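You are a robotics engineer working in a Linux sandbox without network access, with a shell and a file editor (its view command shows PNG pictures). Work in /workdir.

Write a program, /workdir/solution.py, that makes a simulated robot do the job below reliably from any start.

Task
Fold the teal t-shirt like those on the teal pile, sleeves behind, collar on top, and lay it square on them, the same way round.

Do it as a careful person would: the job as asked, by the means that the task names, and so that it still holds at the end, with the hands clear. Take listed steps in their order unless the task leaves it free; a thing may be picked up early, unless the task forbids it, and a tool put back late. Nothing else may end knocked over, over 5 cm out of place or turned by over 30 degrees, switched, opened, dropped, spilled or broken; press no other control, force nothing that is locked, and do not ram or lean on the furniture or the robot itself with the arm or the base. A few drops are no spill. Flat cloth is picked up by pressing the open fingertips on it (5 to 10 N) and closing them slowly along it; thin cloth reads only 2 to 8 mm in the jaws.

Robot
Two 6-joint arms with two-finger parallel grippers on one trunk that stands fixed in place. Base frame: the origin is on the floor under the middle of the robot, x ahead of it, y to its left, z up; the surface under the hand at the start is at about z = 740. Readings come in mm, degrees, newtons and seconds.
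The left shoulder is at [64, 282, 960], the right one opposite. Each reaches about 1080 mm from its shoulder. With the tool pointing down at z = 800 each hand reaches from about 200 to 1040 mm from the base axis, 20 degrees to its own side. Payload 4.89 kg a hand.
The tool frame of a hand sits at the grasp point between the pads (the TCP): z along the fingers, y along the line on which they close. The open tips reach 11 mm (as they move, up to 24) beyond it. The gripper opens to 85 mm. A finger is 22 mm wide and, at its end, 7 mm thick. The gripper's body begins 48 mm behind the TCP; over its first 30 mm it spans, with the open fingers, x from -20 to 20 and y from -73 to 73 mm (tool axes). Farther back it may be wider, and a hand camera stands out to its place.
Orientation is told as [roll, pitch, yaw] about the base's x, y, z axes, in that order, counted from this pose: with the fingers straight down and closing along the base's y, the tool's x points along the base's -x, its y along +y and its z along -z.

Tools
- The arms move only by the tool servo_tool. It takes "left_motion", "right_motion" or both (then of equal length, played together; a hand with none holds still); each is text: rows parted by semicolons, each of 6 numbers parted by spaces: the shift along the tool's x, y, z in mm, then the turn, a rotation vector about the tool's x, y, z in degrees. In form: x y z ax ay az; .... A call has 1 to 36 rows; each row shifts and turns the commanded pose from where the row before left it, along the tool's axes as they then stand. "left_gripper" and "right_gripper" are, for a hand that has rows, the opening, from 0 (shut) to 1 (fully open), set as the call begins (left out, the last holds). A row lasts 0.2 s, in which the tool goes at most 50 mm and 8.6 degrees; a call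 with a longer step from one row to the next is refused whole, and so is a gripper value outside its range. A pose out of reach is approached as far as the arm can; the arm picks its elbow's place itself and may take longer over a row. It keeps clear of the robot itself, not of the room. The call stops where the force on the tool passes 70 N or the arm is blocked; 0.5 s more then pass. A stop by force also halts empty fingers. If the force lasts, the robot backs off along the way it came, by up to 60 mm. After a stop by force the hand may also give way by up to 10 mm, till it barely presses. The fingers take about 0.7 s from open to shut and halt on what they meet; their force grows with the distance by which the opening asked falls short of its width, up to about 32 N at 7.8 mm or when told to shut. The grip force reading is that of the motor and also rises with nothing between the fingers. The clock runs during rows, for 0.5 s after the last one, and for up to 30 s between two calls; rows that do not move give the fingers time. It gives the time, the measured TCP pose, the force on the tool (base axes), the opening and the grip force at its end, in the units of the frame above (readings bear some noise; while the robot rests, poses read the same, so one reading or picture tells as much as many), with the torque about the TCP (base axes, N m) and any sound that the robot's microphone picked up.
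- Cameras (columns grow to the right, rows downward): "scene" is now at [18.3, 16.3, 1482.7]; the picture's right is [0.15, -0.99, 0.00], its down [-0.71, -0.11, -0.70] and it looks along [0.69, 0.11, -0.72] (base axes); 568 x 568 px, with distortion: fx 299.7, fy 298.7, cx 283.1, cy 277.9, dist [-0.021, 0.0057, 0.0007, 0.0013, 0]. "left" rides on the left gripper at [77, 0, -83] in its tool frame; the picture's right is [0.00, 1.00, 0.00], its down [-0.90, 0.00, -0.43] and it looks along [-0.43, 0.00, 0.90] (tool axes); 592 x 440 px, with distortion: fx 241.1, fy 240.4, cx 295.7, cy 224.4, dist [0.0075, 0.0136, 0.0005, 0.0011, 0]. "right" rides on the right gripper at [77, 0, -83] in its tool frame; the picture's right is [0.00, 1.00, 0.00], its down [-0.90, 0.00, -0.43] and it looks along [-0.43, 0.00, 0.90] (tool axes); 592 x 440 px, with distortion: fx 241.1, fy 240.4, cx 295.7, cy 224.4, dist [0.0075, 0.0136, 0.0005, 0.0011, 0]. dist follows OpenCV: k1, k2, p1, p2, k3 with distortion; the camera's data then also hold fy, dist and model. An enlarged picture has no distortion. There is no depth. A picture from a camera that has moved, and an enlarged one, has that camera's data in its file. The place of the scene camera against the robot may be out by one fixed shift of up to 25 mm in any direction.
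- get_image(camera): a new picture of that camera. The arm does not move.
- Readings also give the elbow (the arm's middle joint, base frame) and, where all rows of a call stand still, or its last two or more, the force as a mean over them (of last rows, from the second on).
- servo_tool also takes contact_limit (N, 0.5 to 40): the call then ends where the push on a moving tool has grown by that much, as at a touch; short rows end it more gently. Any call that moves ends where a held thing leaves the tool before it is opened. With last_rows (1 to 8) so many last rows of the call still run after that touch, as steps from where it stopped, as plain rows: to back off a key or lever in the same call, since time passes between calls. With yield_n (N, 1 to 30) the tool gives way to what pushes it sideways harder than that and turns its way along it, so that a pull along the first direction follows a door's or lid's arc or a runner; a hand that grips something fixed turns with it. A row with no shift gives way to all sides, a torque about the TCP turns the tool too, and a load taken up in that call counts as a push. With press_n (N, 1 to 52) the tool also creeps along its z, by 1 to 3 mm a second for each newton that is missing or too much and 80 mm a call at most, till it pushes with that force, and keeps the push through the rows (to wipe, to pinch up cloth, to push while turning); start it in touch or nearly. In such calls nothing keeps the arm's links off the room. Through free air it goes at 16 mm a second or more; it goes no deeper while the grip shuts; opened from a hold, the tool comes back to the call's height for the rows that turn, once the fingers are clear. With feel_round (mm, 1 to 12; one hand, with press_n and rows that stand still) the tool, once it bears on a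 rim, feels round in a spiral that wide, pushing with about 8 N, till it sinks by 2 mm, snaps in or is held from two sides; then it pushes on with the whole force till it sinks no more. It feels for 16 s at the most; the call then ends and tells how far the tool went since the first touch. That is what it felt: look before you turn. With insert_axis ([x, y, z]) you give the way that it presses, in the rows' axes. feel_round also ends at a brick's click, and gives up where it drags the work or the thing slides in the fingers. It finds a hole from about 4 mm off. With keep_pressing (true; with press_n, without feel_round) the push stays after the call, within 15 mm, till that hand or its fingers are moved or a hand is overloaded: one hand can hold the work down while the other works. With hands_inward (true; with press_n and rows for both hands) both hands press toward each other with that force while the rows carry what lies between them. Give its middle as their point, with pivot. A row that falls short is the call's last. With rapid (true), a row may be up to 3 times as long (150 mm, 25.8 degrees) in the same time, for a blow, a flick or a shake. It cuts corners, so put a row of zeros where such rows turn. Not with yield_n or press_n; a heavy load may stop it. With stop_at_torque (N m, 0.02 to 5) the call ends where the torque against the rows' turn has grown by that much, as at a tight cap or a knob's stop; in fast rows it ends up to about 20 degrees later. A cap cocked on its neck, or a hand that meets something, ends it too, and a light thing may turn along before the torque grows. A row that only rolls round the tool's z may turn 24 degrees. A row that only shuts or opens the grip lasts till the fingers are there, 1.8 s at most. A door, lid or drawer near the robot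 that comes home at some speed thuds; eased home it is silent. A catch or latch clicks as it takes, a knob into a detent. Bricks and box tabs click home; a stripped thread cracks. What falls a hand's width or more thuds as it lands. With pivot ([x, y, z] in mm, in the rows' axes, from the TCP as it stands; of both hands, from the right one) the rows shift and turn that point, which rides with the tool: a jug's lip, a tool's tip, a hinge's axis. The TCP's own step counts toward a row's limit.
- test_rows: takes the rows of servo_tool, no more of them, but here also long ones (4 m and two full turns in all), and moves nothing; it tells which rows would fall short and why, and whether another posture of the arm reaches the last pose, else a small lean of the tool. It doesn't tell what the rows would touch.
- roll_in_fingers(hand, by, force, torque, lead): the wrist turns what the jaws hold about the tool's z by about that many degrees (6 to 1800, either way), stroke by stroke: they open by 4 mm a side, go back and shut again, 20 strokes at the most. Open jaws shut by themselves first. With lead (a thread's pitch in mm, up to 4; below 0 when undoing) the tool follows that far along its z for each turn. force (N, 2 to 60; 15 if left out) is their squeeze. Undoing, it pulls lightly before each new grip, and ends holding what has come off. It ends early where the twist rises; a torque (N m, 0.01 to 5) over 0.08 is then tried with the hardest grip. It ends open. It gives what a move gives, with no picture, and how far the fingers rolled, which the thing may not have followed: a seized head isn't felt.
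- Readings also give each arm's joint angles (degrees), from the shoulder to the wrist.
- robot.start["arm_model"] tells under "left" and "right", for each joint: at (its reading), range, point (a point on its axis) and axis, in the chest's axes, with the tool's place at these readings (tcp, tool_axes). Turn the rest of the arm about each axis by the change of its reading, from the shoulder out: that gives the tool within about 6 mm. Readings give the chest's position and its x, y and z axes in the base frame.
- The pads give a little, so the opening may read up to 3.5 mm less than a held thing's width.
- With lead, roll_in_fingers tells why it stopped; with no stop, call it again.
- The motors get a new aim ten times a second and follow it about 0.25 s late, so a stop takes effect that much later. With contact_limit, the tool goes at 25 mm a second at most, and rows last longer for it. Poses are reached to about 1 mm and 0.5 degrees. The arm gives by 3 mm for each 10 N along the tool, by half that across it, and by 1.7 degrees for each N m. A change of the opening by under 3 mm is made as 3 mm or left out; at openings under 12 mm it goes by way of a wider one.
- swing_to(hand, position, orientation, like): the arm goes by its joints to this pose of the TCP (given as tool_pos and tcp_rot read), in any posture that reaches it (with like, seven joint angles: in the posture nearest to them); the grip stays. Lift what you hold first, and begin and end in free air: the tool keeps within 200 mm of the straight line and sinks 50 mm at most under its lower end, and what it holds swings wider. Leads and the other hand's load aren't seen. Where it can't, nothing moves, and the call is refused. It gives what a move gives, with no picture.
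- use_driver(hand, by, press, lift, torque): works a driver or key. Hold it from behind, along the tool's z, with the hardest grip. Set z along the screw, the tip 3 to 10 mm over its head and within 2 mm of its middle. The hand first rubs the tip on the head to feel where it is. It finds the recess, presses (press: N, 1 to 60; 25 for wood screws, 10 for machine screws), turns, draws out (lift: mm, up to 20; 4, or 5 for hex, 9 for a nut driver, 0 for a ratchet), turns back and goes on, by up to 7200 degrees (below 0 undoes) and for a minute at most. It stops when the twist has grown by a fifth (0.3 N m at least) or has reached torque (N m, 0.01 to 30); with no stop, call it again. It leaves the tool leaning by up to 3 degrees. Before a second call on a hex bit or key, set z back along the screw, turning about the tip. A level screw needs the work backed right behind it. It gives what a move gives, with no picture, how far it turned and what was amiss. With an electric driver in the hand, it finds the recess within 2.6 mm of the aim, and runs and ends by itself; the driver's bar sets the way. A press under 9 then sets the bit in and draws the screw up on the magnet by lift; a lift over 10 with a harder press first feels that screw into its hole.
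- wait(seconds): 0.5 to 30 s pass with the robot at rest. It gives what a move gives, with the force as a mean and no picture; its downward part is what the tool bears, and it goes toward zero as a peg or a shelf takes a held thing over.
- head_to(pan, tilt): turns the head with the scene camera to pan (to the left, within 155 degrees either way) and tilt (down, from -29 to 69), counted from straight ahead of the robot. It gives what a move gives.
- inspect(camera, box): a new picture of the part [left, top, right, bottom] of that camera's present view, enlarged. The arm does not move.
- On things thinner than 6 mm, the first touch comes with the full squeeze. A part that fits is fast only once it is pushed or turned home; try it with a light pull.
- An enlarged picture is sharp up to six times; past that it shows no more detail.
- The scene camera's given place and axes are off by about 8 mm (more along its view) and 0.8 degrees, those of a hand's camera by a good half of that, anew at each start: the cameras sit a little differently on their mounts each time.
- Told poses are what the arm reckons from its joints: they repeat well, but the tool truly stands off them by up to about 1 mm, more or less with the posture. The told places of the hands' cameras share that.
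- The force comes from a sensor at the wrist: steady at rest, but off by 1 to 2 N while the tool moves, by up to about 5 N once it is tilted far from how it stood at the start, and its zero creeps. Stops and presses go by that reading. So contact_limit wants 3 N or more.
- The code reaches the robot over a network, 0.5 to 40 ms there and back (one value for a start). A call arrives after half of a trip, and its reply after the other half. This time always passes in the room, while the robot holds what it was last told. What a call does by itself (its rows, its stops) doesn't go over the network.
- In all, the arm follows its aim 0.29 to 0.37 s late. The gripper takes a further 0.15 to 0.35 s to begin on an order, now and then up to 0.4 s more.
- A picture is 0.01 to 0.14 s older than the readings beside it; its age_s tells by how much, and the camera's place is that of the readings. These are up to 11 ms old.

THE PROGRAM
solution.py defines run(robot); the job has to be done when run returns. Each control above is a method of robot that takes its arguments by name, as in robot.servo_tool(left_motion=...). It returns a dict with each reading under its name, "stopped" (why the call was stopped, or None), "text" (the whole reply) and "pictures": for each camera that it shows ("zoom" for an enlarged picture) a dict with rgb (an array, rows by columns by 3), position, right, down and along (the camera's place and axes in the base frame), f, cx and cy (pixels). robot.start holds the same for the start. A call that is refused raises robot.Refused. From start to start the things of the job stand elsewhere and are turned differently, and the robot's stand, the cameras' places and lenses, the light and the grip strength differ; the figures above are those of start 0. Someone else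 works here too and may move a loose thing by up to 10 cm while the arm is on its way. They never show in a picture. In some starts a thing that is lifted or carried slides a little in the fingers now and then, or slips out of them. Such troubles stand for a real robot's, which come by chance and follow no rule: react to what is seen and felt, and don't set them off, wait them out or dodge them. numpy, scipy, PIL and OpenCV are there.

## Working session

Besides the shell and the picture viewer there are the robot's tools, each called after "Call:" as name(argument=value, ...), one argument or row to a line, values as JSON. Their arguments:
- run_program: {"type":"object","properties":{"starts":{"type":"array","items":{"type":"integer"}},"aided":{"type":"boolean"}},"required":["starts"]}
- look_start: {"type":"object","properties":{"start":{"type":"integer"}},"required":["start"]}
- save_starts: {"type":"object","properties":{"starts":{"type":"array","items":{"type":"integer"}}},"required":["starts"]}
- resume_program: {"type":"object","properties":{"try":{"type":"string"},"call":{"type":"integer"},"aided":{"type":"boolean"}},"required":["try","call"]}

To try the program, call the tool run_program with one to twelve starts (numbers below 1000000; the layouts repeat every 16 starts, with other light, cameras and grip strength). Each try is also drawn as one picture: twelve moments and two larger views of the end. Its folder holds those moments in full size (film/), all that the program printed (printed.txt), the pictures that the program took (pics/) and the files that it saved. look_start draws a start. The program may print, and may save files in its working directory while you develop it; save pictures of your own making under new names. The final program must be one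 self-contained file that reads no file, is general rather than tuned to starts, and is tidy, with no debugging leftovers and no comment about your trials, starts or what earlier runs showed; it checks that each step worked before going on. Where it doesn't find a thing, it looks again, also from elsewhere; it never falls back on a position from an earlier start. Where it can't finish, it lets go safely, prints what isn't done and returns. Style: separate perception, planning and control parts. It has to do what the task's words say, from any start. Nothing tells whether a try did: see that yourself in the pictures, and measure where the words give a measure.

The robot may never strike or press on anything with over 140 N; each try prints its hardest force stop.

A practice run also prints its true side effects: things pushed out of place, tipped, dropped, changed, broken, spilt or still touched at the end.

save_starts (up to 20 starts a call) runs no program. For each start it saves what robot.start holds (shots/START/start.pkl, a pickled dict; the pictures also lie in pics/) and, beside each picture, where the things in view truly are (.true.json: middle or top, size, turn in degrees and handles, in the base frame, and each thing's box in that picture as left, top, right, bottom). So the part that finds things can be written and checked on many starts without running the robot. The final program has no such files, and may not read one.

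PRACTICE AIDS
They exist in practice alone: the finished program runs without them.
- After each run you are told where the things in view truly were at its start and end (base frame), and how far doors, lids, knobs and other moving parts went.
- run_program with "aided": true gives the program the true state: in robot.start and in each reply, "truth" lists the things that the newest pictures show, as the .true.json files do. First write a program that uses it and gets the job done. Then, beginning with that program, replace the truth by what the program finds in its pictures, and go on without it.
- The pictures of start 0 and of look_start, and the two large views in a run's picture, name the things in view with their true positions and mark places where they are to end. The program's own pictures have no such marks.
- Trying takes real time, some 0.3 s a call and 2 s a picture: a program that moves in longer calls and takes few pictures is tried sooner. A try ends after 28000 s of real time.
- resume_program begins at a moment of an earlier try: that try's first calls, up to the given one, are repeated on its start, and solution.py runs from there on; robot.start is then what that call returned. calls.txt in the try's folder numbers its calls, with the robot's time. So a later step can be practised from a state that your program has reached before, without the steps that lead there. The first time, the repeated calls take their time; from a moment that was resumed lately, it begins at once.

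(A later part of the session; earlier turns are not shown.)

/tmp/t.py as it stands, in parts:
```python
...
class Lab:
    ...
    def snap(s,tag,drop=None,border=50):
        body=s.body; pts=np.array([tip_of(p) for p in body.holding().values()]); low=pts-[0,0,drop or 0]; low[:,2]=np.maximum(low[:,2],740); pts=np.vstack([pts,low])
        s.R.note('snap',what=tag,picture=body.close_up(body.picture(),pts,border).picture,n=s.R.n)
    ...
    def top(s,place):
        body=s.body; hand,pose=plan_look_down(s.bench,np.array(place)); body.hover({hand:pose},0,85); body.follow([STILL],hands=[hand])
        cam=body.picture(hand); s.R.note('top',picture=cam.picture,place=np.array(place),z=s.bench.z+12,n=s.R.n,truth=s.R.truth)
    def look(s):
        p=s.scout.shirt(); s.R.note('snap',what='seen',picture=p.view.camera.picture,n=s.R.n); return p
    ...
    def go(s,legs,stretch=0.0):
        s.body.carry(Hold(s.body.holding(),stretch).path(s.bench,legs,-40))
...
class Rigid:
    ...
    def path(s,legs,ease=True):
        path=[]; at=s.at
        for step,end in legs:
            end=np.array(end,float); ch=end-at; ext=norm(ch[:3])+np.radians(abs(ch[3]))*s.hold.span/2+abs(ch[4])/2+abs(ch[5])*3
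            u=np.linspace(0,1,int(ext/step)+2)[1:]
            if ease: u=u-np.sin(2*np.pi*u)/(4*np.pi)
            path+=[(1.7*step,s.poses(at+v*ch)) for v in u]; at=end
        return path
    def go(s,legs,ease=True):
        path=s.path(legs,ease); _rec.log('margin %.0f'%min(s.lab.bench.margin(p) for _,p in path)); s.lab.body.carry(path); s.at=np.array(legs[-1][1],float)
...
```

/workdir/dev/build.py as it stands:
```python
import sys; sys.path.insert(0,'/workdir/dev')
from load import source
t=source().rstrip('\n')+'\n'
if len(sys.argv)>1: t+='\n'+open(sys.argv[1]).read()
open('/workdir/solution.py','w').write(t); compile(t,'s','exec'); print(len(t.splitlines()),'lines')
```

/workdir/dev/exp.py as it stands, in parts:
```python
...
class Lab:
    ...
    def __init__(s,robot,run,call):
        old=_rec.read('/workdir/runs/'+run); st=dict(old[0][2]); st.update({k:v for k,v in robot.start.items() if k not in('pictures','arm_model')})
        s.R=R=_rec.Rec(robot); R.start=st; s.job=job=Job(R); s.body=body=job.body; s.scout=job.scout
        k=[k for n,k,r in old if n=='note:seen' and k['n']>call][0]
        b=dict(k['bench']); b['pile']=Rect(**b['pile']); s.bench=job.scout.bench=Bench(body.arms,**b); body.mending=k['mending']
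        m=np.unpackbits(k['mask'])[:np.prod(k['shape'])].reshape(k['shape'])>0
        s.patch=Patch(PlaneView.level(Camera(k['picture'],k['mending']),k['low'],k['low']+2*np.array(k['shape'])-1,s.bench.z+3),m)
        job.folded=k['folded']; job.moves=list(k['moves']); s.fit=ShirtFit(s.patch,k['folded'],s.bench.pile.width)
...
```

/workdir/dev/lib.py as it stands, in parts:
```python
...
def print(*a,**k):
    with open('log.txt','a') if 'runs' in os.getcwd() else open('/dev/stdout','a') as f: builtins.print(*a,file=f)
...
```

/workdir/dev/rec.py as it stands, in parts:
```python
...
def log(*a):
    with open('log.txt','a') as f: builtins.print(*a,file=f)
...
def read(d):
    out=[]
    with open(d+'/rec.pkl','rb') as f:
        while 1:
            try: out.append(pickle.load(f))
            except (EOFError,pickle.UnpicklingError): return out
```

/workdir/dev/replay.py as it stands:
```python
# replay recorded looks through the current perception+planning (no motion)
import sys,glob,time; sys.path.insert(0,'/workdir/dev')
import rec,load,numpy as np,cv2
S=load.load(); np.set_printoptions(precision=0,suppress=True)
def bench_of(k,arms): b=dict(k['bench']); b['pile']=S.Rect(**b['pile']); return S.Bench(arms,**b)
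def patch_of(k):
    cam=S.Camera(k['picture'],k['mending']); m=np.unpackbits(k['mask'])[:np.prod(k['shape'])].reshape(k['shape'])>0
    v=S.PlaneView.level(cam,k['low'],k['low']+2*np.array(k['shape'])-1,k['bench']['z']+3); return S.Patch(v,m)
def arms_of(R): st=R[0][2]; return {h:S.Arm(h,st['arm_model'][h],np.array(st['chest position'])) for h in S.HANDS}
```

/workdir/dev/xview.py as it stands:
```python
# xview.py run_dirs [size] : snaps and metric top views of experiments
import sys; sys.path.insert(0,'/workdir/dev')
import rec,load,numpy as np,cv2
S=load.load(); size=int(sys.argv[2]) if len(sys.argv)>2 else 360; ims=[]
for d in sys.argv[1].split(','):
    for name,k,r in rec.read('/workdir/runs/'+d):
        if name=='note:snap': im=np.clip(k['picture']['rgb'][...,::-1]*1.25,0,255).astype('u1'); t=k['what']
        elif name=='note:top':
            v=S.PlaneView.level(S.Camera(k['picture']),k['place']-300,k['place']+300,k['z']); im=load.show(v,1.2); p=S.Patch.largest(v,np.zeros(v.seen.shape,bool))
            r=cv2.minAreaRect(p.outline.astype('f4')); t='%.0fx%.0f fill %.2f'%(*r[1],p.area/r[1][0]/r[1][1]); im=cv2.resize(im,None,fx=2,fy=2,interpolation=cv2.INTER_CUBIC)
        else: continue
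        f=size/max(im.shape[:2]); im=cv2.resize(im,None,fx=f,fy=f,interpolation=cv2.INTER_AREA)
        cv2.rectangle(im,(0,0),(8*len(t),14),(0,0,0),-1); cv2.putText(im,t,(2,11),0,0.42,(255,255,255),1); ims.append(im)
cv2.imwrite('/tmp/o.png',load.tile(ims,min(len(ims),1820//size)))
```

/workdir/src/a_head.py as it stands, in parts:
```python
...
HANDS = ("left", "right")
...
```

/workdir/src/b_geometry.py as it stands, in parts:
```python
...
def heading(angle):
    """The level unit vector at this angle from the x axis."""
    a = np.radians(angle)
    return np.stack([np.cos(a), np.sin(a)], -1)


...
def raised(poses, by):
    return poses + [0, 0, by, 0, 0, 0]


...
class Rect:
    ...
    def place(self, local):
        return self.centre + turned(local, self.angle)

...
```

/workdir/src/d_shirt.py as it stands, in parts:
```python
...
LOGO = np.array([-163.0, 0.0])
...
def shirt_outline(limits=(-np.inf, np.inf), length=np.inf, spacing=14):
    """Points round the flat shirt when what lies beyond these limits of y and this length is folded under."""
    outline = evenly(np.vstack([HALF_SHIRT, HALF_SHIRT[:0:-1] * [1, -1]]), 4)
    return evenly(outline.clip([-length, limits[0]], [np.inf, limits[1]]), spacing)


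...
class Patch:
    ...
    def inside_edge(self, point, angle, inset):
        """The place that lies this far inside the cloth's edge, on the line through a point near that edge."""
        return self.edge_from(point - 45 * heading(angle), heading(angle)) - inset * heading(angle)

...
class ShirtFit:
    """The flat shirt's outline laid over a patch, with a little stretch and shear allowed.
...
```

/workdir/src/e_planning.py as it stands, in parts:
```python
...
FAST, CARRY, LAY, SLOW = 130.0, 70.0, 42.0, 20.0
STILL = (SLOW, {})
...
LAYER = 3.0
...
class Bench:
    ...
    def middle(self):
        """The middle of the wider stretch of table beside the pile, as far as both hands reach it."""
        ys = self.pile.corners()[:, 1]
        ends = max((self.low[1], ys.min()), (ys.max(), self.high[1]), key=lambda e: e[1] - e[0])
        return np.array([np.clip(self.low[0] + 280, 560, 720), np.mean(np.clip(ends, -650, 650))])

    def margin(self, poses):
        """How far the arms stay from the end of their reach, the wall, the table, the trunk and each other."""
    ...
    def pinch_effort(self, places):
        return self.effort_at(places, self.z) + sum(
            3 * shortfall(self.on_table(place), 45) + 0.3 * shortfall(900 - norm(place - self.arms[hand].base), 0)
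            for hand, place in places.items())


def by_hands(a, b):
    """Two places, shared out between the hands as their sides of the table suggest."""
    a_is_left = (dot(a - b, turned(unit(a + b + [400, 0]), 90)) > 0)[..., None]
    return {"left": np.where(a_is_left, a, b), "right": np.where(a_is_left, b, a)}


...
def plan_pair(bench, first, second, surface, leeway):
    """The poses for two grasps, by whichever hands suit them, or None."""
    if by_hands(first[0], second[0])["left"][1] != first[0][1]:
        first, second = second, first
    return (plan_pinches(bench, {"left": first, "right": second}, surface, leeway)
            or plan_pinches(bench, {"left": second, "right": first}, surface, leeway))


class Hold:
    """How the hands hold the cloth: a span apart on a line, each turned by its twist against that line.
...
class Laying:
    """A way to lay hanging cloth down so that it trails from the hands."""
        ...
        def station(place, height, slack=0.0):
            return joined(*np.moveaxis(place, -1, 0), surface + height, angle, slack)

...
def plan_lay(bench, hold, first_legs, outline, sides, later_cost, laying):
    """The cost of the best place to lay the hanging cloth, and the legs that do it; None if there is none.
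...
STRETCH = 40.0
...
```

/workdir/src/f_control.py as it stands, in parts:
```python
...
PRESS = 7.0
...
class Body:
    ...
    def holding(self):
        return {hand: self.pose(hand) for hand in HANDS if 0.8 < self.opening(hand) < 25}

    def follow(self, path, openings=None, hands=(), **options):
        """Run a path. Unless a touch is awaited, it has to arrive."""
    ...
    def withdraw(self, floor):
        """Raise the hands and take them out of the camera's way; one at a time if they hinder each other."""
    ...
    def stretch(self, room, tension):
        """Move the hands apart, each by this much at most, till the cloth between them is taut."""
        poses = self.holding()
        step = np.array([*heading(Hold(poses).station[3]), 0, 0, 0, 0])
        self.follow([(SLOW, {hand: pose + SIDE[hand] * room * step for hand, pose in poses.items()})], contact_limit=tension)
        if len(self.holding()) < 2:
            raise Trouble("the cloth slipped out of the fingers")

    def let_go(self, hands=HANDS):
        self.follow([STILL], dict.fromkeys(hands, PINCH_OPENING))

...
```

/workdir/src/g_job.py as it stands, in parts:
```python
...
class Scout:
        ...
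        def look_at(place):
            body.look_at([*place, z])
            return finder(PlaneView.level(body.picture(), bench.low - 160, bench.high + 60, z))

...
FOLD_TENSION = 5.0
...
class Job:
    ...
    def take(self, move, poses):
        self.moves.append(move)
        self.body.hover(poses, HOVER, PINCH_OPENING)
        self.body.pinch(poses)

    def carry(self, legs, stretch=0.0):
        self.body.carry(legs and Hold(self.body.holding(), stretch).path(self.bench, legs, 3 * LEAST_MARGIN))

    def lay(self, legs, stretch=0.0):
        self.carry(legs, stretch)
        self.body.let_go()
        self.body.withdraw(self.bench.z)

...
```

```bash
cd /workdir; cat src/g_job.py; cat dev/mockexp.py
```

```text
# ----------------------------------------------------------------------------------------
# Looking round
# ----------------------------------------------------------------------------------------

ROOM_LOW, ROOM_HIGH = (100, -1100), (1350, 1200)
PACKET_HEIGHT = 20.0


class Scout:
    """Takes the pictures and touches that tell where things are, and keeps the bench up to date."""

    def __init__(self, body):
        self.body = body
        self.bench = None

    def survey(self):
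        body, z = self.body, NOMINAL_TABLE_Z
        body.follow([(FAST, LOOKOUT)], dict.fromkeys(HANDS, 0.0))
        view, patches = self.search(z, lambda view: blobs(view.cloth(), 30000))
        self.bench = bench = Bench(body.arms, *find_table(view, view.grid[patches[0]].mean(0)), z)
        self.calibrate(view)
        bench.pile_top = bench.z + 40
        _, bench.pile = self.search(bench.pile_top, lambda view: self.pile_near(view.camera, likely_piles(view), 0.8))
        self.feel_pile()
        self.check_pile()
        body.look_at([*bench.middle(), bench.z])
        bench.low, bench.high = find_table(PlaneView.level(body.picture(), ROOM_LOW, ROOM_HIGH, bench.z), bench.middle())

    def search(self, z, finder):
        """Turn the head over the table till the finder finds something in a view."""
        for pan in (0, -30, 30, -55, 55):
            self.body.look_at([*(self.body.eye[:2] + 740 * heading(pan)), z])
            view = PlaneView.level(self.body.picture(), ROOM_LOW, ROOM_HIGH, z)
            found = finder(view)
            if found:
                return view, found
        raise Trouble("the shirts aren't to be seen")

    def calibrate(self, view):
        """Mend the scene camera's place by watching the fingertips, and feel the table's height."""
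        body, bench, sightings, heights = self.body, self.bench, [], []
        for poses in plan_sightings(bench, view):
            if len(sightings) >= 6:
                break
            with contextlib.suppress(Trouble):
                body.hover(poses, 180, 0.0)
                body.follow([(CARRY, poses), STILL])
                body.look_at(np.mean([pose[:3] for pose in poses.values()], axis=0))
                wide = body.picture()
                for hand in poses:
                    camera = body.close_up(wide, tip_of(body.pose(hand))[None], 45)
                    found = find_fingertip(camera, body.pose(hand))
                    sightings += [(camera.picture, *found)] if found else []
                if not heights:
                    hand, pose = next(iter(poses.items()))
                    body.follow([(LAY, {hand: tip_pose(tip_of(pose) - [0, 0, 20], pose[3], (0, 0), bench.z)}), STILL])
                    heights.append(body.touch(hand))
            body.withdraw(bench.z)
        body.mending = fit_mending(sightings)
        bench.z = heights[0] if heights else bench.z

    def feel_pile(self):
        body, bench = self.body, self.bench
        hand = min(HANDS, key=lambda h: norm(bench.pile.centre - body.arms[h].base))
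        arm, tip = body.arms[hand], np.append(bench.pile.centre, bench.pile_top + 30)
        poses = {hand: arm.pose_at(tip, arm.azimuth(tip), bench.z)}
        with contextlib.suppress(Trouble):
            body.hover(poses, HOVER, 0.0)
            body.follow([(LAY, poses), STILL])
            bench.pile_top = body.touch(hand)
        body.withdraw(bench.z)

    def close_view(self, wide, places, z):
        camera = self.body.close_up(wide, at_height(hull_of(places), z), 14)
        return PlaneView.level(camera, places.min(0) - 200, places.max(0) + 200, z)

    def pile_near(self, wide, places, least_fit, load=0.0):
        """The pile, with a load this high on it, that fits best at one of these places; or None."""
        top = self.bench.pile_top + load
        found = [find_pile(self.close_view(wide, place + 290 * heading(np.arange(0, 360, 30)), top), place, self.bench.z + 2, top)
                 for place in places]
        return max((pair for pair in found if pair and pair[1] > least_fit), key=lambda pair: pair[1], default=[None])[0]

    def check_pile(self, load=0.0):
        """Look whether the pile is still where it was, and follow it if it has moved."""
        bench = self.bench
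        self.body.look_at([*bench.pile.centre, bench.z])
        wide = self.body.picture()
        pile = self.pile_near(wide, [bench.pile.centre], 0.55 if load else 0.85, load)
        if pile is None and not load:
            pile = self.pile_near(wide, [bench.pile.centre], 0.6)
            pile = pile if pile and norm(pile.centre - bench.pile.centre) > 15 else None
        if pile and abs(wrap(pile.angle - bench.pile.angle)) < 45:
            bench.pile = Rect(pile.centre, pile.angle, *((bench.pile.length, bench.pile.width) if load else (pile.length, pile.width)))

    def shirt(self, load=0.0):
        """The cloth on the table, or None if there is none beside the pile and a load this high on it."""
        body, bench, z = self.body, self.bench, self.bench.z + LAYER

        def finder(view):
            pile = view.inside(box_shadow(view.camera, bench.pile, bench.z, bench.pile_top + load, z, 12))
            return Patch.largest(view, pile | (bench.on_table(view.grid) < -150))

        def look_at(place):
            body.look_at([*place, z])
            return finder(PlaneView.level(body.picture(), bench.low - 160, bench.high + 60, z))

        patch = look_at(bench.middle()) or look_at(bench.pile.centre) or look_at([bench.middle()[0], bench.high[1]])
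        if patch is None:
            return None
        if (grown(patch.mask, 10) & ~patch.view.seen).any():
            patch = look_at(patch.centre) or patch
        return finder(self.close_view(patch.view.camera, patch.outline, z)) or patch

    def hanging(self, hold):
        bench = self.bench
        corners = np.vstack([at_height(bench.pile.corners(15), z) for z in (bench.z, bench.pile_top)])
        patch = hanging_patch(self.body.picture(), hold.station[:3], hold.station[3], corners)
        if patch is None:
            raise Trouble("no cloth hangs from the hands")
        return patch

    def from_above(self):
        """The top of the pile as a hand's camera sees it from straight above."""
        body, bench = self.body, self.bench
        plan = plan_look_down(bench, bench.pile.centre)
        if plan is None:
            raise Trouble("no way to look down on the pile")
        hand, pose = plan
        body.hover({hand: pose}, 0, FULL_OPENING)
        body.follow([STILL], hands=[hand])
        z, rim = bench.pile_top + PACKET_HEIGHT / 2, bench.pile.corners(90)
        view = PlaneView.level(body.close_up(body.picture(hand), at_height(rim, z), 0, hand), rim.min(0), rim.max(0), z)
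        body.withdraw(bench.z)
        return view


# ----------------------------------------------------------------------------------------
# The job
# ----------------------------------------------------------------------------------------

MOST_STEPS = 45
FOLD_TENSION = 5.0
STRIP_TOLERANCE = 30.0


class Job:
    """Look, take the step that the shirt's state calls for, and look again."""

    def __init__(self, robot):
        self.body = Body(robot)
        self.scout = Scout(self.body)
        self.pile_home = None
        self.folded, self.length = [], np.inf
        self.on_pile = False
        self.moves = []

    @property
    def bench(self):
        return self.scout.bench

    # Parts of moves

    def forget_folds(self):
        self.folded, self.length = [], np.inf

    def take(self, move, poses):
        self.moves.append(move)
        self.body.hover(poses, HOVER, PINCH_OPENING)
        self.body.pinch(poses)

    def carry(self, legs, stretch=0.0):
        self.body.carry(legs and Hold(self.body.holding(), stretch).path(self.bench, legs, 3 * LEAST_MARGIN))

    def lay(self, legs, stretch=0.0):
        self.carry(legs, stretch)
        self.body.let_go()
        self.body.withdraw(self.bench.z)

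    def hang_and_lay(self):
        """Let the held cloth hang out, and lay it down where the next step can get at it."""
        body = self.body
        self.carry(plan_showing(self.bench, Hold(body.holding())))
        self.on_pile = False
        if len(body.holding()) == 2:
            body.stretch(min(150.0, max(820 - Hold(body.holding()).span, 10) / 2), 3.5)
        else:
            body.follow([STILL] * 2, hands=body.holding())
        hold = Hold(body.holding(), -14)
        self.lay(plan_spreading_lay(self.bench, hold, self.scout.hanging(hold)), -14)

    def fold_along(self, move, poses, legs):
        """Take a fold line by its ends, pull it taut and lay it down by these legs."""
        self.take(move, poses)
        self.body.carry([(SLOW, {hand: raised(pose, 25) for hand, pose in self.body.holding().items()}), STILL])
        self.body.stretch(STRETCH, FOLD_TENSION)
        self.lay(legs)

    def slide_pile(self, goal, lean, load=0.0):
        """Push the pile to a place, looking after each push."""
        bench = self.bench
        for _ in range(4):
            plan = norm(goal - bench.pile.centre) > 20 and plan_push(bench, goal, lean)
            if not plan:
                return
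            hand, path = plan
            self.body.hover(path[0][1], 0, FULL_OPENING)
            self.body.follow(path[1:])
            way = (path[2][1][hand] - path[1][1][hand])[:2]
            bench.pile.centre = bench.pile.centre + way - 35 * unit(way)
            self.body.withdraw(bench.z)
            self.scout.check_pile(load)

    # Moves; each tells whether it could be made

    def spread(self, fit):
        """One move toward a shirt that lies flat and face up."""
        bench, patch, recent = self.bench, fit.patch, self.moves[-4:]
        plan = None
        if fit.share > 0.45 and patch.area > 180000:
            plan = plan_edge(bench, fit, {move: 6000 * recent.count(move) for move in recent})
        stuck = recent[-3:] == ["apex"] * 3 or recent[-1:] in ([], ["trouble"], ["packet"]) and patch.area < 150000
        if plan is None and not stuck:
            by_ends = recent[-1:] == ["one corner"]
            plan = "ends" if by_ends else "apex", plan_two_corners(bench, patch, by_ends)
        if plan is None or plan[1] is None:
            plan = "one corner", plan_one_corner(bench, patch, bench.z + 2 * LAYER, recent.count("trouble"))
        if plan[1] is None:
            raise Trouble("no part of the shirt is within reach")
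        self.lift_and_lay(*plan)

    def lift_and_lay(self, move, poses):
        self.forget_folds()
        self.body.look_at([*self.bench.middle(), self.bench.z + 280])
        self.take(move, poses)
        self.hang_and_lay()

    def take_off_pile(self):
        bench = self.bench
        along, across = [(0.25, 0), (0, 0.3), (0, -0.3), (-0.3, 0)][self.moves[-8:].count("trouble") % 4]
        grasp = bench.pile.place([along * bench.pile.length, across * bench.pile.width]), bench.pile.angle
        hands = sorted(HANDS, key=lambda hand: norm(grasp[0] - bench.arms[hand].base))
        poses = next(filter(None, (plan_pinches(bench, {hand: grasp}, bench.pile_top + 2 * LAYER, 90) for hand in hands)), None)
        if poses is None:
            raise Trouble("the top of the pile is out of reach")
        self.lift_and_lay("one corner", poses)

    def fold_first_side(self, fit):
        """Lift the shirt by one fold line and lay it on that flap. Another flap falls open in doing so."""
        bench, plans = self.bench, []
        half, goal = bench.pile.width / 2, plan_pile_goal(bench)
        for side in (1, -1):
            if side in self.folded:
                line, error = fit.line_inside_fold(side, 10), fit.fold_offset(side) - 8 - half
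            elif fit.covers(SLEEVE * [1, side]) and max(fit.misfit_near(end, 60) for end in fold_line_ends(side * half)) < 14:
                line, error = fit.line_at(side * (half + CREST)), 0.0
            else:
                continue
            poses = plan_fold_pinches(bench, fit.patch, line)
            plan = poses and plan_first_fold(bench, poses, fit, side, goal)
            plans += [(plan[0] + 20 * error ** 2, plan[1], side, poses)] if plan else []
        if plans:
            _, legs, side, poses = min(plans, key=lambda plan: plan[0])
            self.fold_along("first side", poses, legs)
            self.folded = [side]
        return bool(plans)

    def fold_second_side(self, fit):
        """Tuck the other side under, if the first fold lies where it should."""
        bench, first = self.bench, self.folded[0]
        if abs(fit.fold_offset(first) - bench.pile.width / 2) > STRIP_TOLERANCE:
            return False
        poses = plan_fold_pinches(bench, fit.patch, second_fold_line(fit, -first, bench.pile.width))
        legs = poses and plan_tuck(bench, poses, fit)
        if legs:
            self.fold_along("second side", poses, legs)
            self.folded = [1, -1]
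        return bool(legs)

    def fold_across(self, fit):
        """Fold the hem under. That is done in laying the shirt on the pile, if there is room to get at the pile."""
        bench, strip = self.bench, Strip(fit)
        if max(strip.flaws(bench.pile.width).values()) > STRIP_TOLERANCE:
            return False
        goal = plan_pile_goal(bench)
        if goal.depth(fit.patch.outline).max() < -20 and self.stack(strip, bench.pile.length + CROSS_CREST):
            return True
        if self.moves[-1] == "packet":
            return False
        length = bench.pile.length + CROSS_CREST + 14
        poses = plan_pinches(bench, cross_grasps(strip, length), bench.z + 2 * LAYER, 30, bench.pile.angle + 90)
        lift = poses and plan_strip_lift(bench, Hold(poses, 10), heading(strip.frame.angle), [])
        legs = lift and plan_packet(bench, Hold(poses, 10), lift, goal)
        if legs:
            self.take("packet", poses)
            self.lay(legs, 10)
            self.length = length
        return bool(legs)

    def stack(self, strip, length):
        """Lift the strip this far below its collar and lay it on the pile, which is first brought within reach."""
        body, bench = self.body, self.bench
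        if self.pile_home is None:
            self.pile_home = bench.pile.centre.copy()
        self.slide_pile(plan_pile_goal(bench).centre, 0)
        grasps = cross_grasps(strip, min(length, -strip.low[0] - 16))
        poses = plan_pinches(bench, grasps, bench.z + 2 * LAYER, 30, bench.pile.angle + 90)
        lift = poses and plan_strip_lift(bench, Hold(poses, 10), heading(strip.frame.angle), stacking_legs(bench, bench.pile))
        if not lift:
            return False
        body.look_at([*bench.pile.centre, bench.z])
        self.take("stack", poses)
        self.forget_folds()
        self.on_pile = True
        self.carry(lift, 10)
        self.scout.check_pile()
        self.lay(stacking_legs(bench, bench.pile))
        return True

    def stacked_well(self):
        view = self.scout.from_above()
        return True

    def step(self):
        """Look at the shirt and do what comes next. Tells whether it now lies on the pile as it should."""
        if not self.on_pile:
            self.scout.check_pile()
        patch = self.scout.shirt(3 * PACKET_HEIGHT if self.on_pile else 0.0)
        if patch is None or self.on_pile and patch.area < 20000:
            self.take_off_pile()
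            return False
        fit = ShirtFit(patch, self.folded, self.bench.pile.width, self.length)
        folds = ([self.fold_first_side], [self.fold_second_side], [self.fold_across, self.fold_first_side])[len(self.folded)]
        if not (fit.face_up and fit.share > 0.55 and any(fold(fit) for fold in folds[:1 if self.length < np.inf else 2])):
            self.spread(fit)
        return self.moves[-1] == "stack" and self.stacked_well()

    def recover(self):
        """Put down whatever is still held and clear the view."""
        body, bench = self.body, self.bench
        self.moves.append("trouble")
        held = body.holding()
        if held and max(pose[2] for pose in held.values()) > bench.z + 120:
            self.forget_folds()
            hand = min(held, key=lambda h: norm(bench.middle() - body.arms[h].base))
            other = HANDS[1 - HANDS.index(hand)]
            with contextlib.suppress(Trouble):
                body.let_go([other])
                body.follow(plan_withdrawal(body.arms, {other: body.pose(other)}, bench.z) + [(FAST, {other: ASIDE[other]})])
                self.hang_and_lay()
                self.moves.append("one corner")
            with contextlib.suppress(Trouble):
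                if hand in body.holding():
                    body.follow([(CARRY, {hand: body.arms[hand].pose_at(np.append(bench.middle(), bench.z + 60), 0, bench.z)})])
        with contextlib.suppress(Trouble):
            body.let_go()
        body.withdraw(bench.z)

    def run(self):
        self.scout.survey()
        for _ in range(MOST_STEPS):
            try:
                if self.step():
                    self.slide_pile(self.pile_home, 20, PACKET_HEIGHT)
                    return
            except Trouble:
                self.recover()


def run(robot):
    Job(robot).run()
# dry run of an experiment on the mock (flat strip stand-in), for crashes and reach only
import sys,os; sys.path.insert(0,'/workdir/dev')
import load,mock,rec,numpy as np
S=load.load(open('/workdir/solution.py').read()); no=int(S.STATE[0].split('start')[1]); d=f'/tmp/m_start{no}'; os.system(f'rm -rf {d}; mkdir {d}'); os.chdir(d)
M=mock.Mock(S,no%16); lab=S.Lab(M,*S.STATE); q=M.c.rest.copy()
for side in lab.job.folded: q[:,1]=np.where(side*q[:,1]>140,side*280-q[:,1],q[:,1])
M.c.x=S.at_height(lab.fit.place(q),742); M.c.v*=0; M.awake=False; M.pile=S.Rect(lab.bench.pile.centre.copy(),lab.bench.pile.angle,364,281); M.tick=lambda t,f=M.tick:f(t)
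S.experiment(lab); print(M.warn[:3],M.clock)
```

```bash
cd /workdir; python3 - <<'EOF'
import sys; sys.path.insert(0,'dev')
from replay import *
for no in (39,41,34,33):
    R=rec.read('runs/010_start%d'%no); ks=[k for n,k,_ in R if n=='note:seen']
    for a,b in zip(ks,ks[1:]):
        if b['moves'][-1]=='first side':
            f=S.ShirtFit(patch_of(a)); print(no,a['n'],a['moves'],f.params[:3],round(f.share,2))
EOF
sed -n 86,97p runs/010_start39/calls.txt | cut -c1-120
```

```text
39 95 ['one corner', 'ends', 'apex'] [713.  37. 252.] 0.61
41 96 ['one corner', 'ends', 'apex'] [536. 375.  80.] 0.83
34 95 ['one corner', 'ends', 'hem and shoulder'] [687.  -8. 272.] 0.77
33 111 ['one corner', 'ends', 'shoulder and shoulder', 'shoulder and shoulder'] [534.  -9. 171.] 0.88
86 118.6 s get_image
87 125.5 s servo_tool
88 127.0 s servo_tool
89 130.1 s servo_tool
90 131.7 s head_to
91 131.7 s get_image
92 131.8 s inspect
93 133.5 s head_to
94 133.6 s get_image
95 133.8 s inspect
96 137.1 s servo_tool
97 138.7 s servo_tool
```

```bash
cd /workdir; sed -n 86,97p runs/010_start41/calls.txt | cut -c1-60 | tr '\n' ';'; cat > /tmp/e5.py <<'EOF'
STATE=('010_start41',90)
def across(lab,fit,L=360):
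    global PINCH_OPENING,PRESS
    body,bench,job=lab.body,lab.bench,lab.job
    ends=[(fit.patch.inside_edge(fit.place([-L,s*235]),fit.angle+90*s,22),fit.angle) for s in (1,-1)]
    poses=plan_pair(bench,*ends,bench.z+LAYER,45); hold=Hold(poses,STRETCH)
    hung=lambda p:hold.hung(fit.place(p))[0]
    outline=hung(shirt_outline(length=L)); side=hold.hung(fit.place([LOGO]))[1]
    lines=[hung([[-75,s*148],[-L+25,s*148]]) for s in (1,-1)]
    later=lambda place:np.min([bench.pinch_effort(by_hands(*map(place,l))) for l in lines],axis=0)
    h=L+50
    for centre in (hold.station[:2],bench.middle()):
        lift=[(CARRY,np.array([*centre,bench.z+h,hold.station[3],0]))]
        if hold.path(bench,lift,0.0): break
    cost,legs=plan_lay(bench,hold,lift,outline,{side:0.0},later,Laying(35,LAY,STRETCH)); _rec.log('across',cost,[np.round(s) for _,s in legs])
    body.look_at([*bench.middle(),900]); job.take('across',poses)
    body.carry([(SLOW,{h:raised(p,25) for h,p in body.holding().items()}),STILL]); body.stretch(STRETCH,FOLD_TENSION)
    job.carry(legs[:2]); lab.snap('hang1',380,120); job.lay(legs[2:])
def japan(lab,fit,L=360,opening=60):
    global PINCH_OPENING,PRESS
    body,bench,job=lab.body,lab.bench,lab.job; z=bench.z; PINCH_OPENING,PRESS=opening,8; plans=[]
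    c=fit.collar
    for s in (1,-1):
        a=c.place([-72,s*148]); b=fit.patch.inside_edge(c.place([-L,s*148]),c.angle+180,24)
        poses=plan_pair(bench,(a,c.angle+90),(b,c.angle+90),z+6,15)
        if poses: plans.append((abs(Hold(poses).station[3]-90)+(0 if Hold(poses).hung(fit.place([LOGO]))[1]<0 else 60),s,poses))
    _,s,poses=min(plans,key=lambda p:p[0]); side=Hold(poses).hung(fit.place([LOGO]))[1]; _rec.log('F1',s,side,poses)
    job.take('japan',poses)
    body.carry([(SLOW,{h:raised(p,25) for h,p in body.holding().items()}),STILL]); body.stretch(STRETCH,FOLD_TENSION)
    hold=Hold(body.holding()); st=hold.station; trail=heading(90+90*side); M=np.array([610.,380]); _rec.log('span',hold.span)
    at=lambda v,h,sl=0:np.array([*(M-v*trail),z+h,90,sl])
    lab.go([(CARRY,np.array([*(st[:2]+120*heading(st[3]+90*side)),z+400,st[3],0])),(CARRY,at(60,560))]); body.follow([STILL]*2,hands=HANDS); lab.snap('hang2',520)
    lab.go([(SLOW*1.5,at(70,505)),(LAY*0.7,at(-150,290))]); lab.snap('turn',290,100)
    lab.go([(LAY*0.7,at(146,16)),(SLOW,at(146,16,25))]); lab.snap('down',0,120)
    PINCH_OPENING=28
    body.let_go(); body.withdraw(z); p=lab.look(); lab.top(p.centre); _rec.log('aim',M,p.centre)
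def experiment(lab):
    across(lab,lab.fit); p=lab.look(); fit=ShirtFit(p,[],286,360); _rec.log('fit',fit.params,fit.share); japan(lab,fit)
EOF
cat dev/exp.py /tmp/e5.py > /tmp/t.py; python3 dev/build.py /tmp/t.py; OMP_NUM_THREADS=1 python3 dev/mockexp.py 2>&1 | tail -22; grep -v '^#' /tmp/m_start41/log.txt
```

```text
86 134.4 s servo_tool;87 134.4 s get_image;88 140.9 s servo_tool;89 142.4 s servo_tool;90 144.8 s servo_tool;91 146.4 s head_to;92 146.4 s get_image;93 146.5 s inspect;94 148.3 s head_to;95 148.4 s get_image;96 148.7 s inspect;97 150.9 s servo_tool;1894 lines
Traceback (most recent call last):
  File "/workdir/dev/mockexp.py", line 8, in <module>
    S.experiment(lab); print(M.warn[:3],M.clock)
    ~~~~~~~~~~~~^^^^^
TypeError: cannot unpack non-iterable NoneType object
grep: /tmp/m_start41/log.txt: No such file or directory
```

```bash
cd /workdir; cat > /tmp/dbg.py <<'EOF'
import sys; sys.path.insert(0,'dev')
from replay import *
R=rec.read('runs/010_start41'); arms=arms_of(R); k=[k for n,k,_ in R if n=='note:seen' and k['n']==96][0]; bench=bench_of(k,arms); fit=S.ShirtFit(patch_of(k)); L=360
ends=[(fit.patch.inside_edge(fit.place([-L,s*235]),fit.angle+90*s,22),fit.angle) for s in (1,-1)]; print(ends)
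poses=S.plan_pair(bench,*ends,bench.z+3,45); print(poses); hold=S.Hold(poses,40); print(hold.station,hold.span,hold.twist)
for c in (hold.station[:2],bench.middle()):
  for turn in (0,0.3,0.6,1):
    lift=[(70,np.array([*c,bench.z+410,hold.station[3]+turn*(90-hold.station[3]),0]))]
    print(c,turn,min(bench.margin(p) for _,p in hold.path(bench,lift,-999)))
EOF
python3 /tmp/dbg.py
```

```text
[(array([320., 379.]), np.float64(80.11624659555136)), (array([746., 313.]), np.float64(80.11624659555136))]
{'left': array([741., 314., 767., -10.,  12.,  -2.]), 'right': array([326., 373., 768., -40., -17.,  14.])}
[533. 346. 745.  -9.   0.] 471.411721768704 {'left': np.float64(-1.0918982187664827), 'right': np.float64(-31.09189821876648)}
[533. 346.] 0 -131.02259826660156
[533. 346.] 0.3 -108.43232727050781
[533. 346.] 0.6 -77.98209381103516
[533. 346.] 1 -68.0971908569336
[560. 328.] 0 -130.11685371398926
[560. 328.] 0.3 -107.84249496459961
[560. 328.] 0.6 -76.82471466064453
[560. 328.] 1 -67.28099060058594
```

```bash
cd /workdir; sed -n 102,112p runs/010_start33/calls.txt | cut -c1-60 | tr '\n' ';'; sed -i "s/STATE=('010_start41',90)/STATE=('010_start33',105)/; s/M=np.array(\[610.,380\])/M=np.array([600.,100])/" /tmp/e5.py; cat dev/exp.py /tmp/e5.py > /tmp/t.py; python3 dev/build.py /tmp/t.py; OMP_NUM_THREADS=1 python3 dev/mockexp.py 2>&1 | tail -22; grep -v '^#' /tmp/m_start33/log.txt
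```

```text
102 160.7 s get_image;103 167.4 s servo_tool;104 168.9 s servo_tool;105 170.8 s servo_tool;106 172.5 s head_to;107 172.6 s get_image;108 172.6 s inspect;109 174.4 s head_to;110 174.5 s get_image;111 174.8 s inspect;112 177.5 s servo_tool;1894 lines
[] 40.60000000000075
across 0.06950470631597173 [array([ 563.,  -14., 1150.,   81.,    0.]), array([ 346.,  270., 1145.,   70.,    0.]), array([ 346.,  270., 1103.,   70.,    0.]), array([713., 136., 750.,  70.,   0.]), array([713., 136., 750.,  70.,  40.])]
fit [ 6.57111722e+02  1.34228689e+02  1.60066980e+02 -5.99998986e-02
 -3.67149188e-02  5.66060378e-03] 0.6165703275529865
F1 1 -1 {'left': array([394.94892374,  81.30763204, 764.6700284 , -20.4692774 ,
         0.        ,  -0.        ]), 'right': array([ 6.13237266e+02, -1.73651011e-01,  7.64670028e+02, -2.04692774e+01,
        0.00000000e+00, -0.00000000e+00])}
span 237.00600242009452
aim [600. 100.] [584.36768953 100.58736462]
```

Call:
resume_program(
  try="010_start33",
  call=105,
  aided=true,
)

```text
start 33: the program ran to its end; ended at 232 s after 39 calls; force stops 0; side effects: none; picture: runs/017_start33/film.png
truly, at the start (base frame, mm): teal t-shirt middle [447.0, 52.0, 781.0], its own corners (two of the hem, then the upper outer ends) [[306.0, 73.0, 742.0], [444.0, 70.0, 741.0], [375.0, -38.0, 743.0], [366.0, 119.0, 741.0]], the middle of its top edge [587.0, 66.0, 749.0], 13% lying open; folded teal t-shirt middle [575.0, -436.0, 769.0], turned -100.0 degrees; folded teal t-shirt middle [579.0, -433.0, 749.0], turned -102.0 degrees
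truly, at the end (base frame, mm): teal t-shirt middle [570.0, 102.0, 752.0], its own corners (two of the hem, then the upper outer ends) [[518.0, 235.0, 741.0], [599.0, 199.0, 748.0], [519.0, 136.0, 741.0], [597.0, 173.0, 749.0]], the middle of its top edge [581.0, 293.0, 742.0], 30% lying open; folded teal t-shirt middle [575.0, -436.0, 769.0], turned -100.0 degrees
```

```bash
cd /workdir; d=$(ls runs|tail -1); python3 dev/xview.py $d 450; grep -v 'get_i\|inspe' runs/$d/log.txt | cut -c1-150
```

```text
across 0.06950470631597173 [array([ 563.,  -14., 1150.,   81.,    0.]), array([ 346.,  270., 1145.,   70.,    0.]), array([ 346.,  270., 1103.,   70.,
#1 head_ 2/3 t=172.8
#2 servo 2/4 t=174.6  |L[596,197,865][0,0,-99] F[0.0,0.5,-0.4] w40.0 g0 |R[531,-223,865][0,0,80] F[0.3,0.1,0.1] w40.3 g0
#3 servo 6/10 t=176.1  |L[596,196,766][0,0,-99] F[0.7,0.0,1.4] w40.0 g0 |R[532,-224,766][0,0,81] F[-0.2,0.0,0.6] w40.3 g0
#4 servo 12/21 t=177.7 press_n |L[596,195,765][0,0,-99] F[0.2,0.7,5.2] w40.0 g0 |R[532,-224,765][0,0,81] F[-0.7,-0.6,5.8] w40.3 g1
#5 servo 66/88 t=183.3  |L[597,195,766][0,0,-100] F[-0.6,0.7,9.2] w3.5 g5 |R[532,-224,766][0,0,81] F[-0.0,0.2,9.4] w4.3 g29
#6 servo 22/110 t=184.6  |L[596,195,788][0,0,-100] F[0.5,0.1,-0.8] w3.5 g5 |R[532,-224,787][0,0,81] F[0.0,0.3,-1.0] w4.3 g29
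#7 servo 36/146 t=187.0 contact_limit |L[601,227,787][0,0,-99] F[-0.5,-3.5,-0.1] w3.2 g4 |R[527,-256,787][0,0,81] F[0.3,3.8,-0.2] w4.3 g28 STOP stoppe
#8 servo 37/183 t=190.3  |L[428,500,1170][0,0,-111] F[-0.9,-3.3,-0.8] w3.2 g4 |R[264,44,1167][0,0,70] F[1.4,3.4,-0.9] w4.3 g28
#11 servo 53/242 t=194.7  |L[791,350,773][0,1,-111] F[0.5,0.5,1.8] w3.5 g5 |R[636,-73,774][0,0,69] F[0.1,-0.4,0.8] w4.3 g29
#12 servo 15/257 t=196.2  |L[791,350,772][0,0,-111] F[0.4,0.2,0.4] w40.3 g0 |R[635,-73,774][0,0,69] F[-0.0,-0.3,-0.0] w40.3 g0
#13 servo 10/267 t=198.8  |L[500,350,1181][0,0,0] F[-0.1,-0.3,-0.3] w40.3 g0 |R[498,-352,1177][1,0,0] F[-0.3,0.4,-0.1] w40.3 g0
#14 head_ 1/268 t=199.9
fit [ 7.03768334e+02  1.37004905e+02  1.59302506e+02  5.99999993e-02
  6.85570191e-03 -1.09127504e-02] 0.8477842003853564
F1 1 -1 {'left': array([394.98114846,  94.1944412 , 764.6700284 , -18.97004724,
         0.        ,  -0.        ]), 'right': array([664.5024123 ,   1.5484033 , 764.6700284 , -18.97004724,
         0.        ,  -0.        ])}
#17 servo 3/276 t=203.0  |L[395,94,864][0,0,-19] F[0.1,0.1,-0.6] w60.3 g0 |R[665,0,865][0,0,-19] F[-0.1,0.5,0.1] w60.3 g0
#18 servo 10/286 t=204.7  |L[395,94,765][0,0,-19] F[0.2,0.0,0.3] w60.3 g0 |R[665,2,766][0,0,-19] F[0.0,0.1,2.6] w60.3 g0
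#19 servo 18/304 t=206.2 press_n |L[395,94,762][0,0,-19] F[-0.2,0.2,6.0] w61.2 g2 |R[665,2,763][0,0,-19] F[0.2,0.2,4.7] w60.9 g1
#20 servo 37/341 t=209.5  |L[397,93,767][0,0,-19] F[0.1,0.8,16.7] w6.4 g18 |R[666,2,768][0,0,-19] F[0.1,0.1,11.8] w6.7 g20
#21 servo 12/353 t=210.8  |L[395,94,785][0,0,-19] F[0.8,0.5,-0.5] w6.1 g15 |R[665,2,786][0,0,-19] F[-0.4,0.1,-0.8] w6.4 g20
#22 servo 13/366 t=212.2 contact_limit |L[388,97,786][0,0,-19] F[4.0,-0.8,-0.7] w6.1 g16 |R[672,-1,784][0,1,-19] F[-2.6,1.4,-0.5] w6.4 g20 STOP stoppe
span 300.0084960780366
#23 servo 29/396 t=215.3  |L[542,249,1321][0,0,-90] F[-0.1,-1.9,-0.8] w5.2 g29 |R[534,-48,1324][2,1,-90] F[0.3,2.9,-0.7] w6.1 g18
#24 servo 8/403 t=216.4  |L[543,249,1321][0,0,-90] F[-0.1,-2.0,-0.9] w5.2 g29 |R[534,-48,1324][2,1,-90] F[0.4,2.9,-0.8] w6.1 g18
#27 servo 25/431 t=219.8  |L[749,248,1053][0,0,-89] F[0.1,-2.4,-0.8] w5.2 g28 |R[750,-49,1054][0,0,-89] F[-0.1,2.2,-0.4] w6.1 g19
#30 servo 34/469 t=223.8  |L[455,237,780][0,0,-88] F[0.6,0.8,0.4] w5.2 g28 |R[455,-39,780][0,0,-89] F[-0.2,-0.6,0.7] w6.1 g18
#33 servo 19/491 t=226.3  |L[455,237,780][0,0,-88] F[0.4,0.4,-0.2] w28.4 g0 |R[455,-38,780][0,0,-89] F[-0.4,-0.4,0.6] w28.1 g0
#34 servo 9/500 t=228.4  |L[501,348,1180][0,0,0] F[0.2,-0.3,-0.3] w28.4 g0 |R[502,-347,1180][0,0,0] F[-0.1,-0.2,-0.9] w28.1 g0
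#37 servo 2/505 t=231.1  |L[527,102,1221][0,13,-168] F[-0.2,0.0,-0.7] w85.3 g0 |R[381,-561,1151][0,0,0] F[0.0,0.8,-0.1] w28.1 g0
#38 servo 1/505 t=232.0  |L[527,102,1221][0,13,-167] F[0.2,0.0,-0.7] w85.3 g0
aim [600. 100.] [580.25754557 114.02984401]
```

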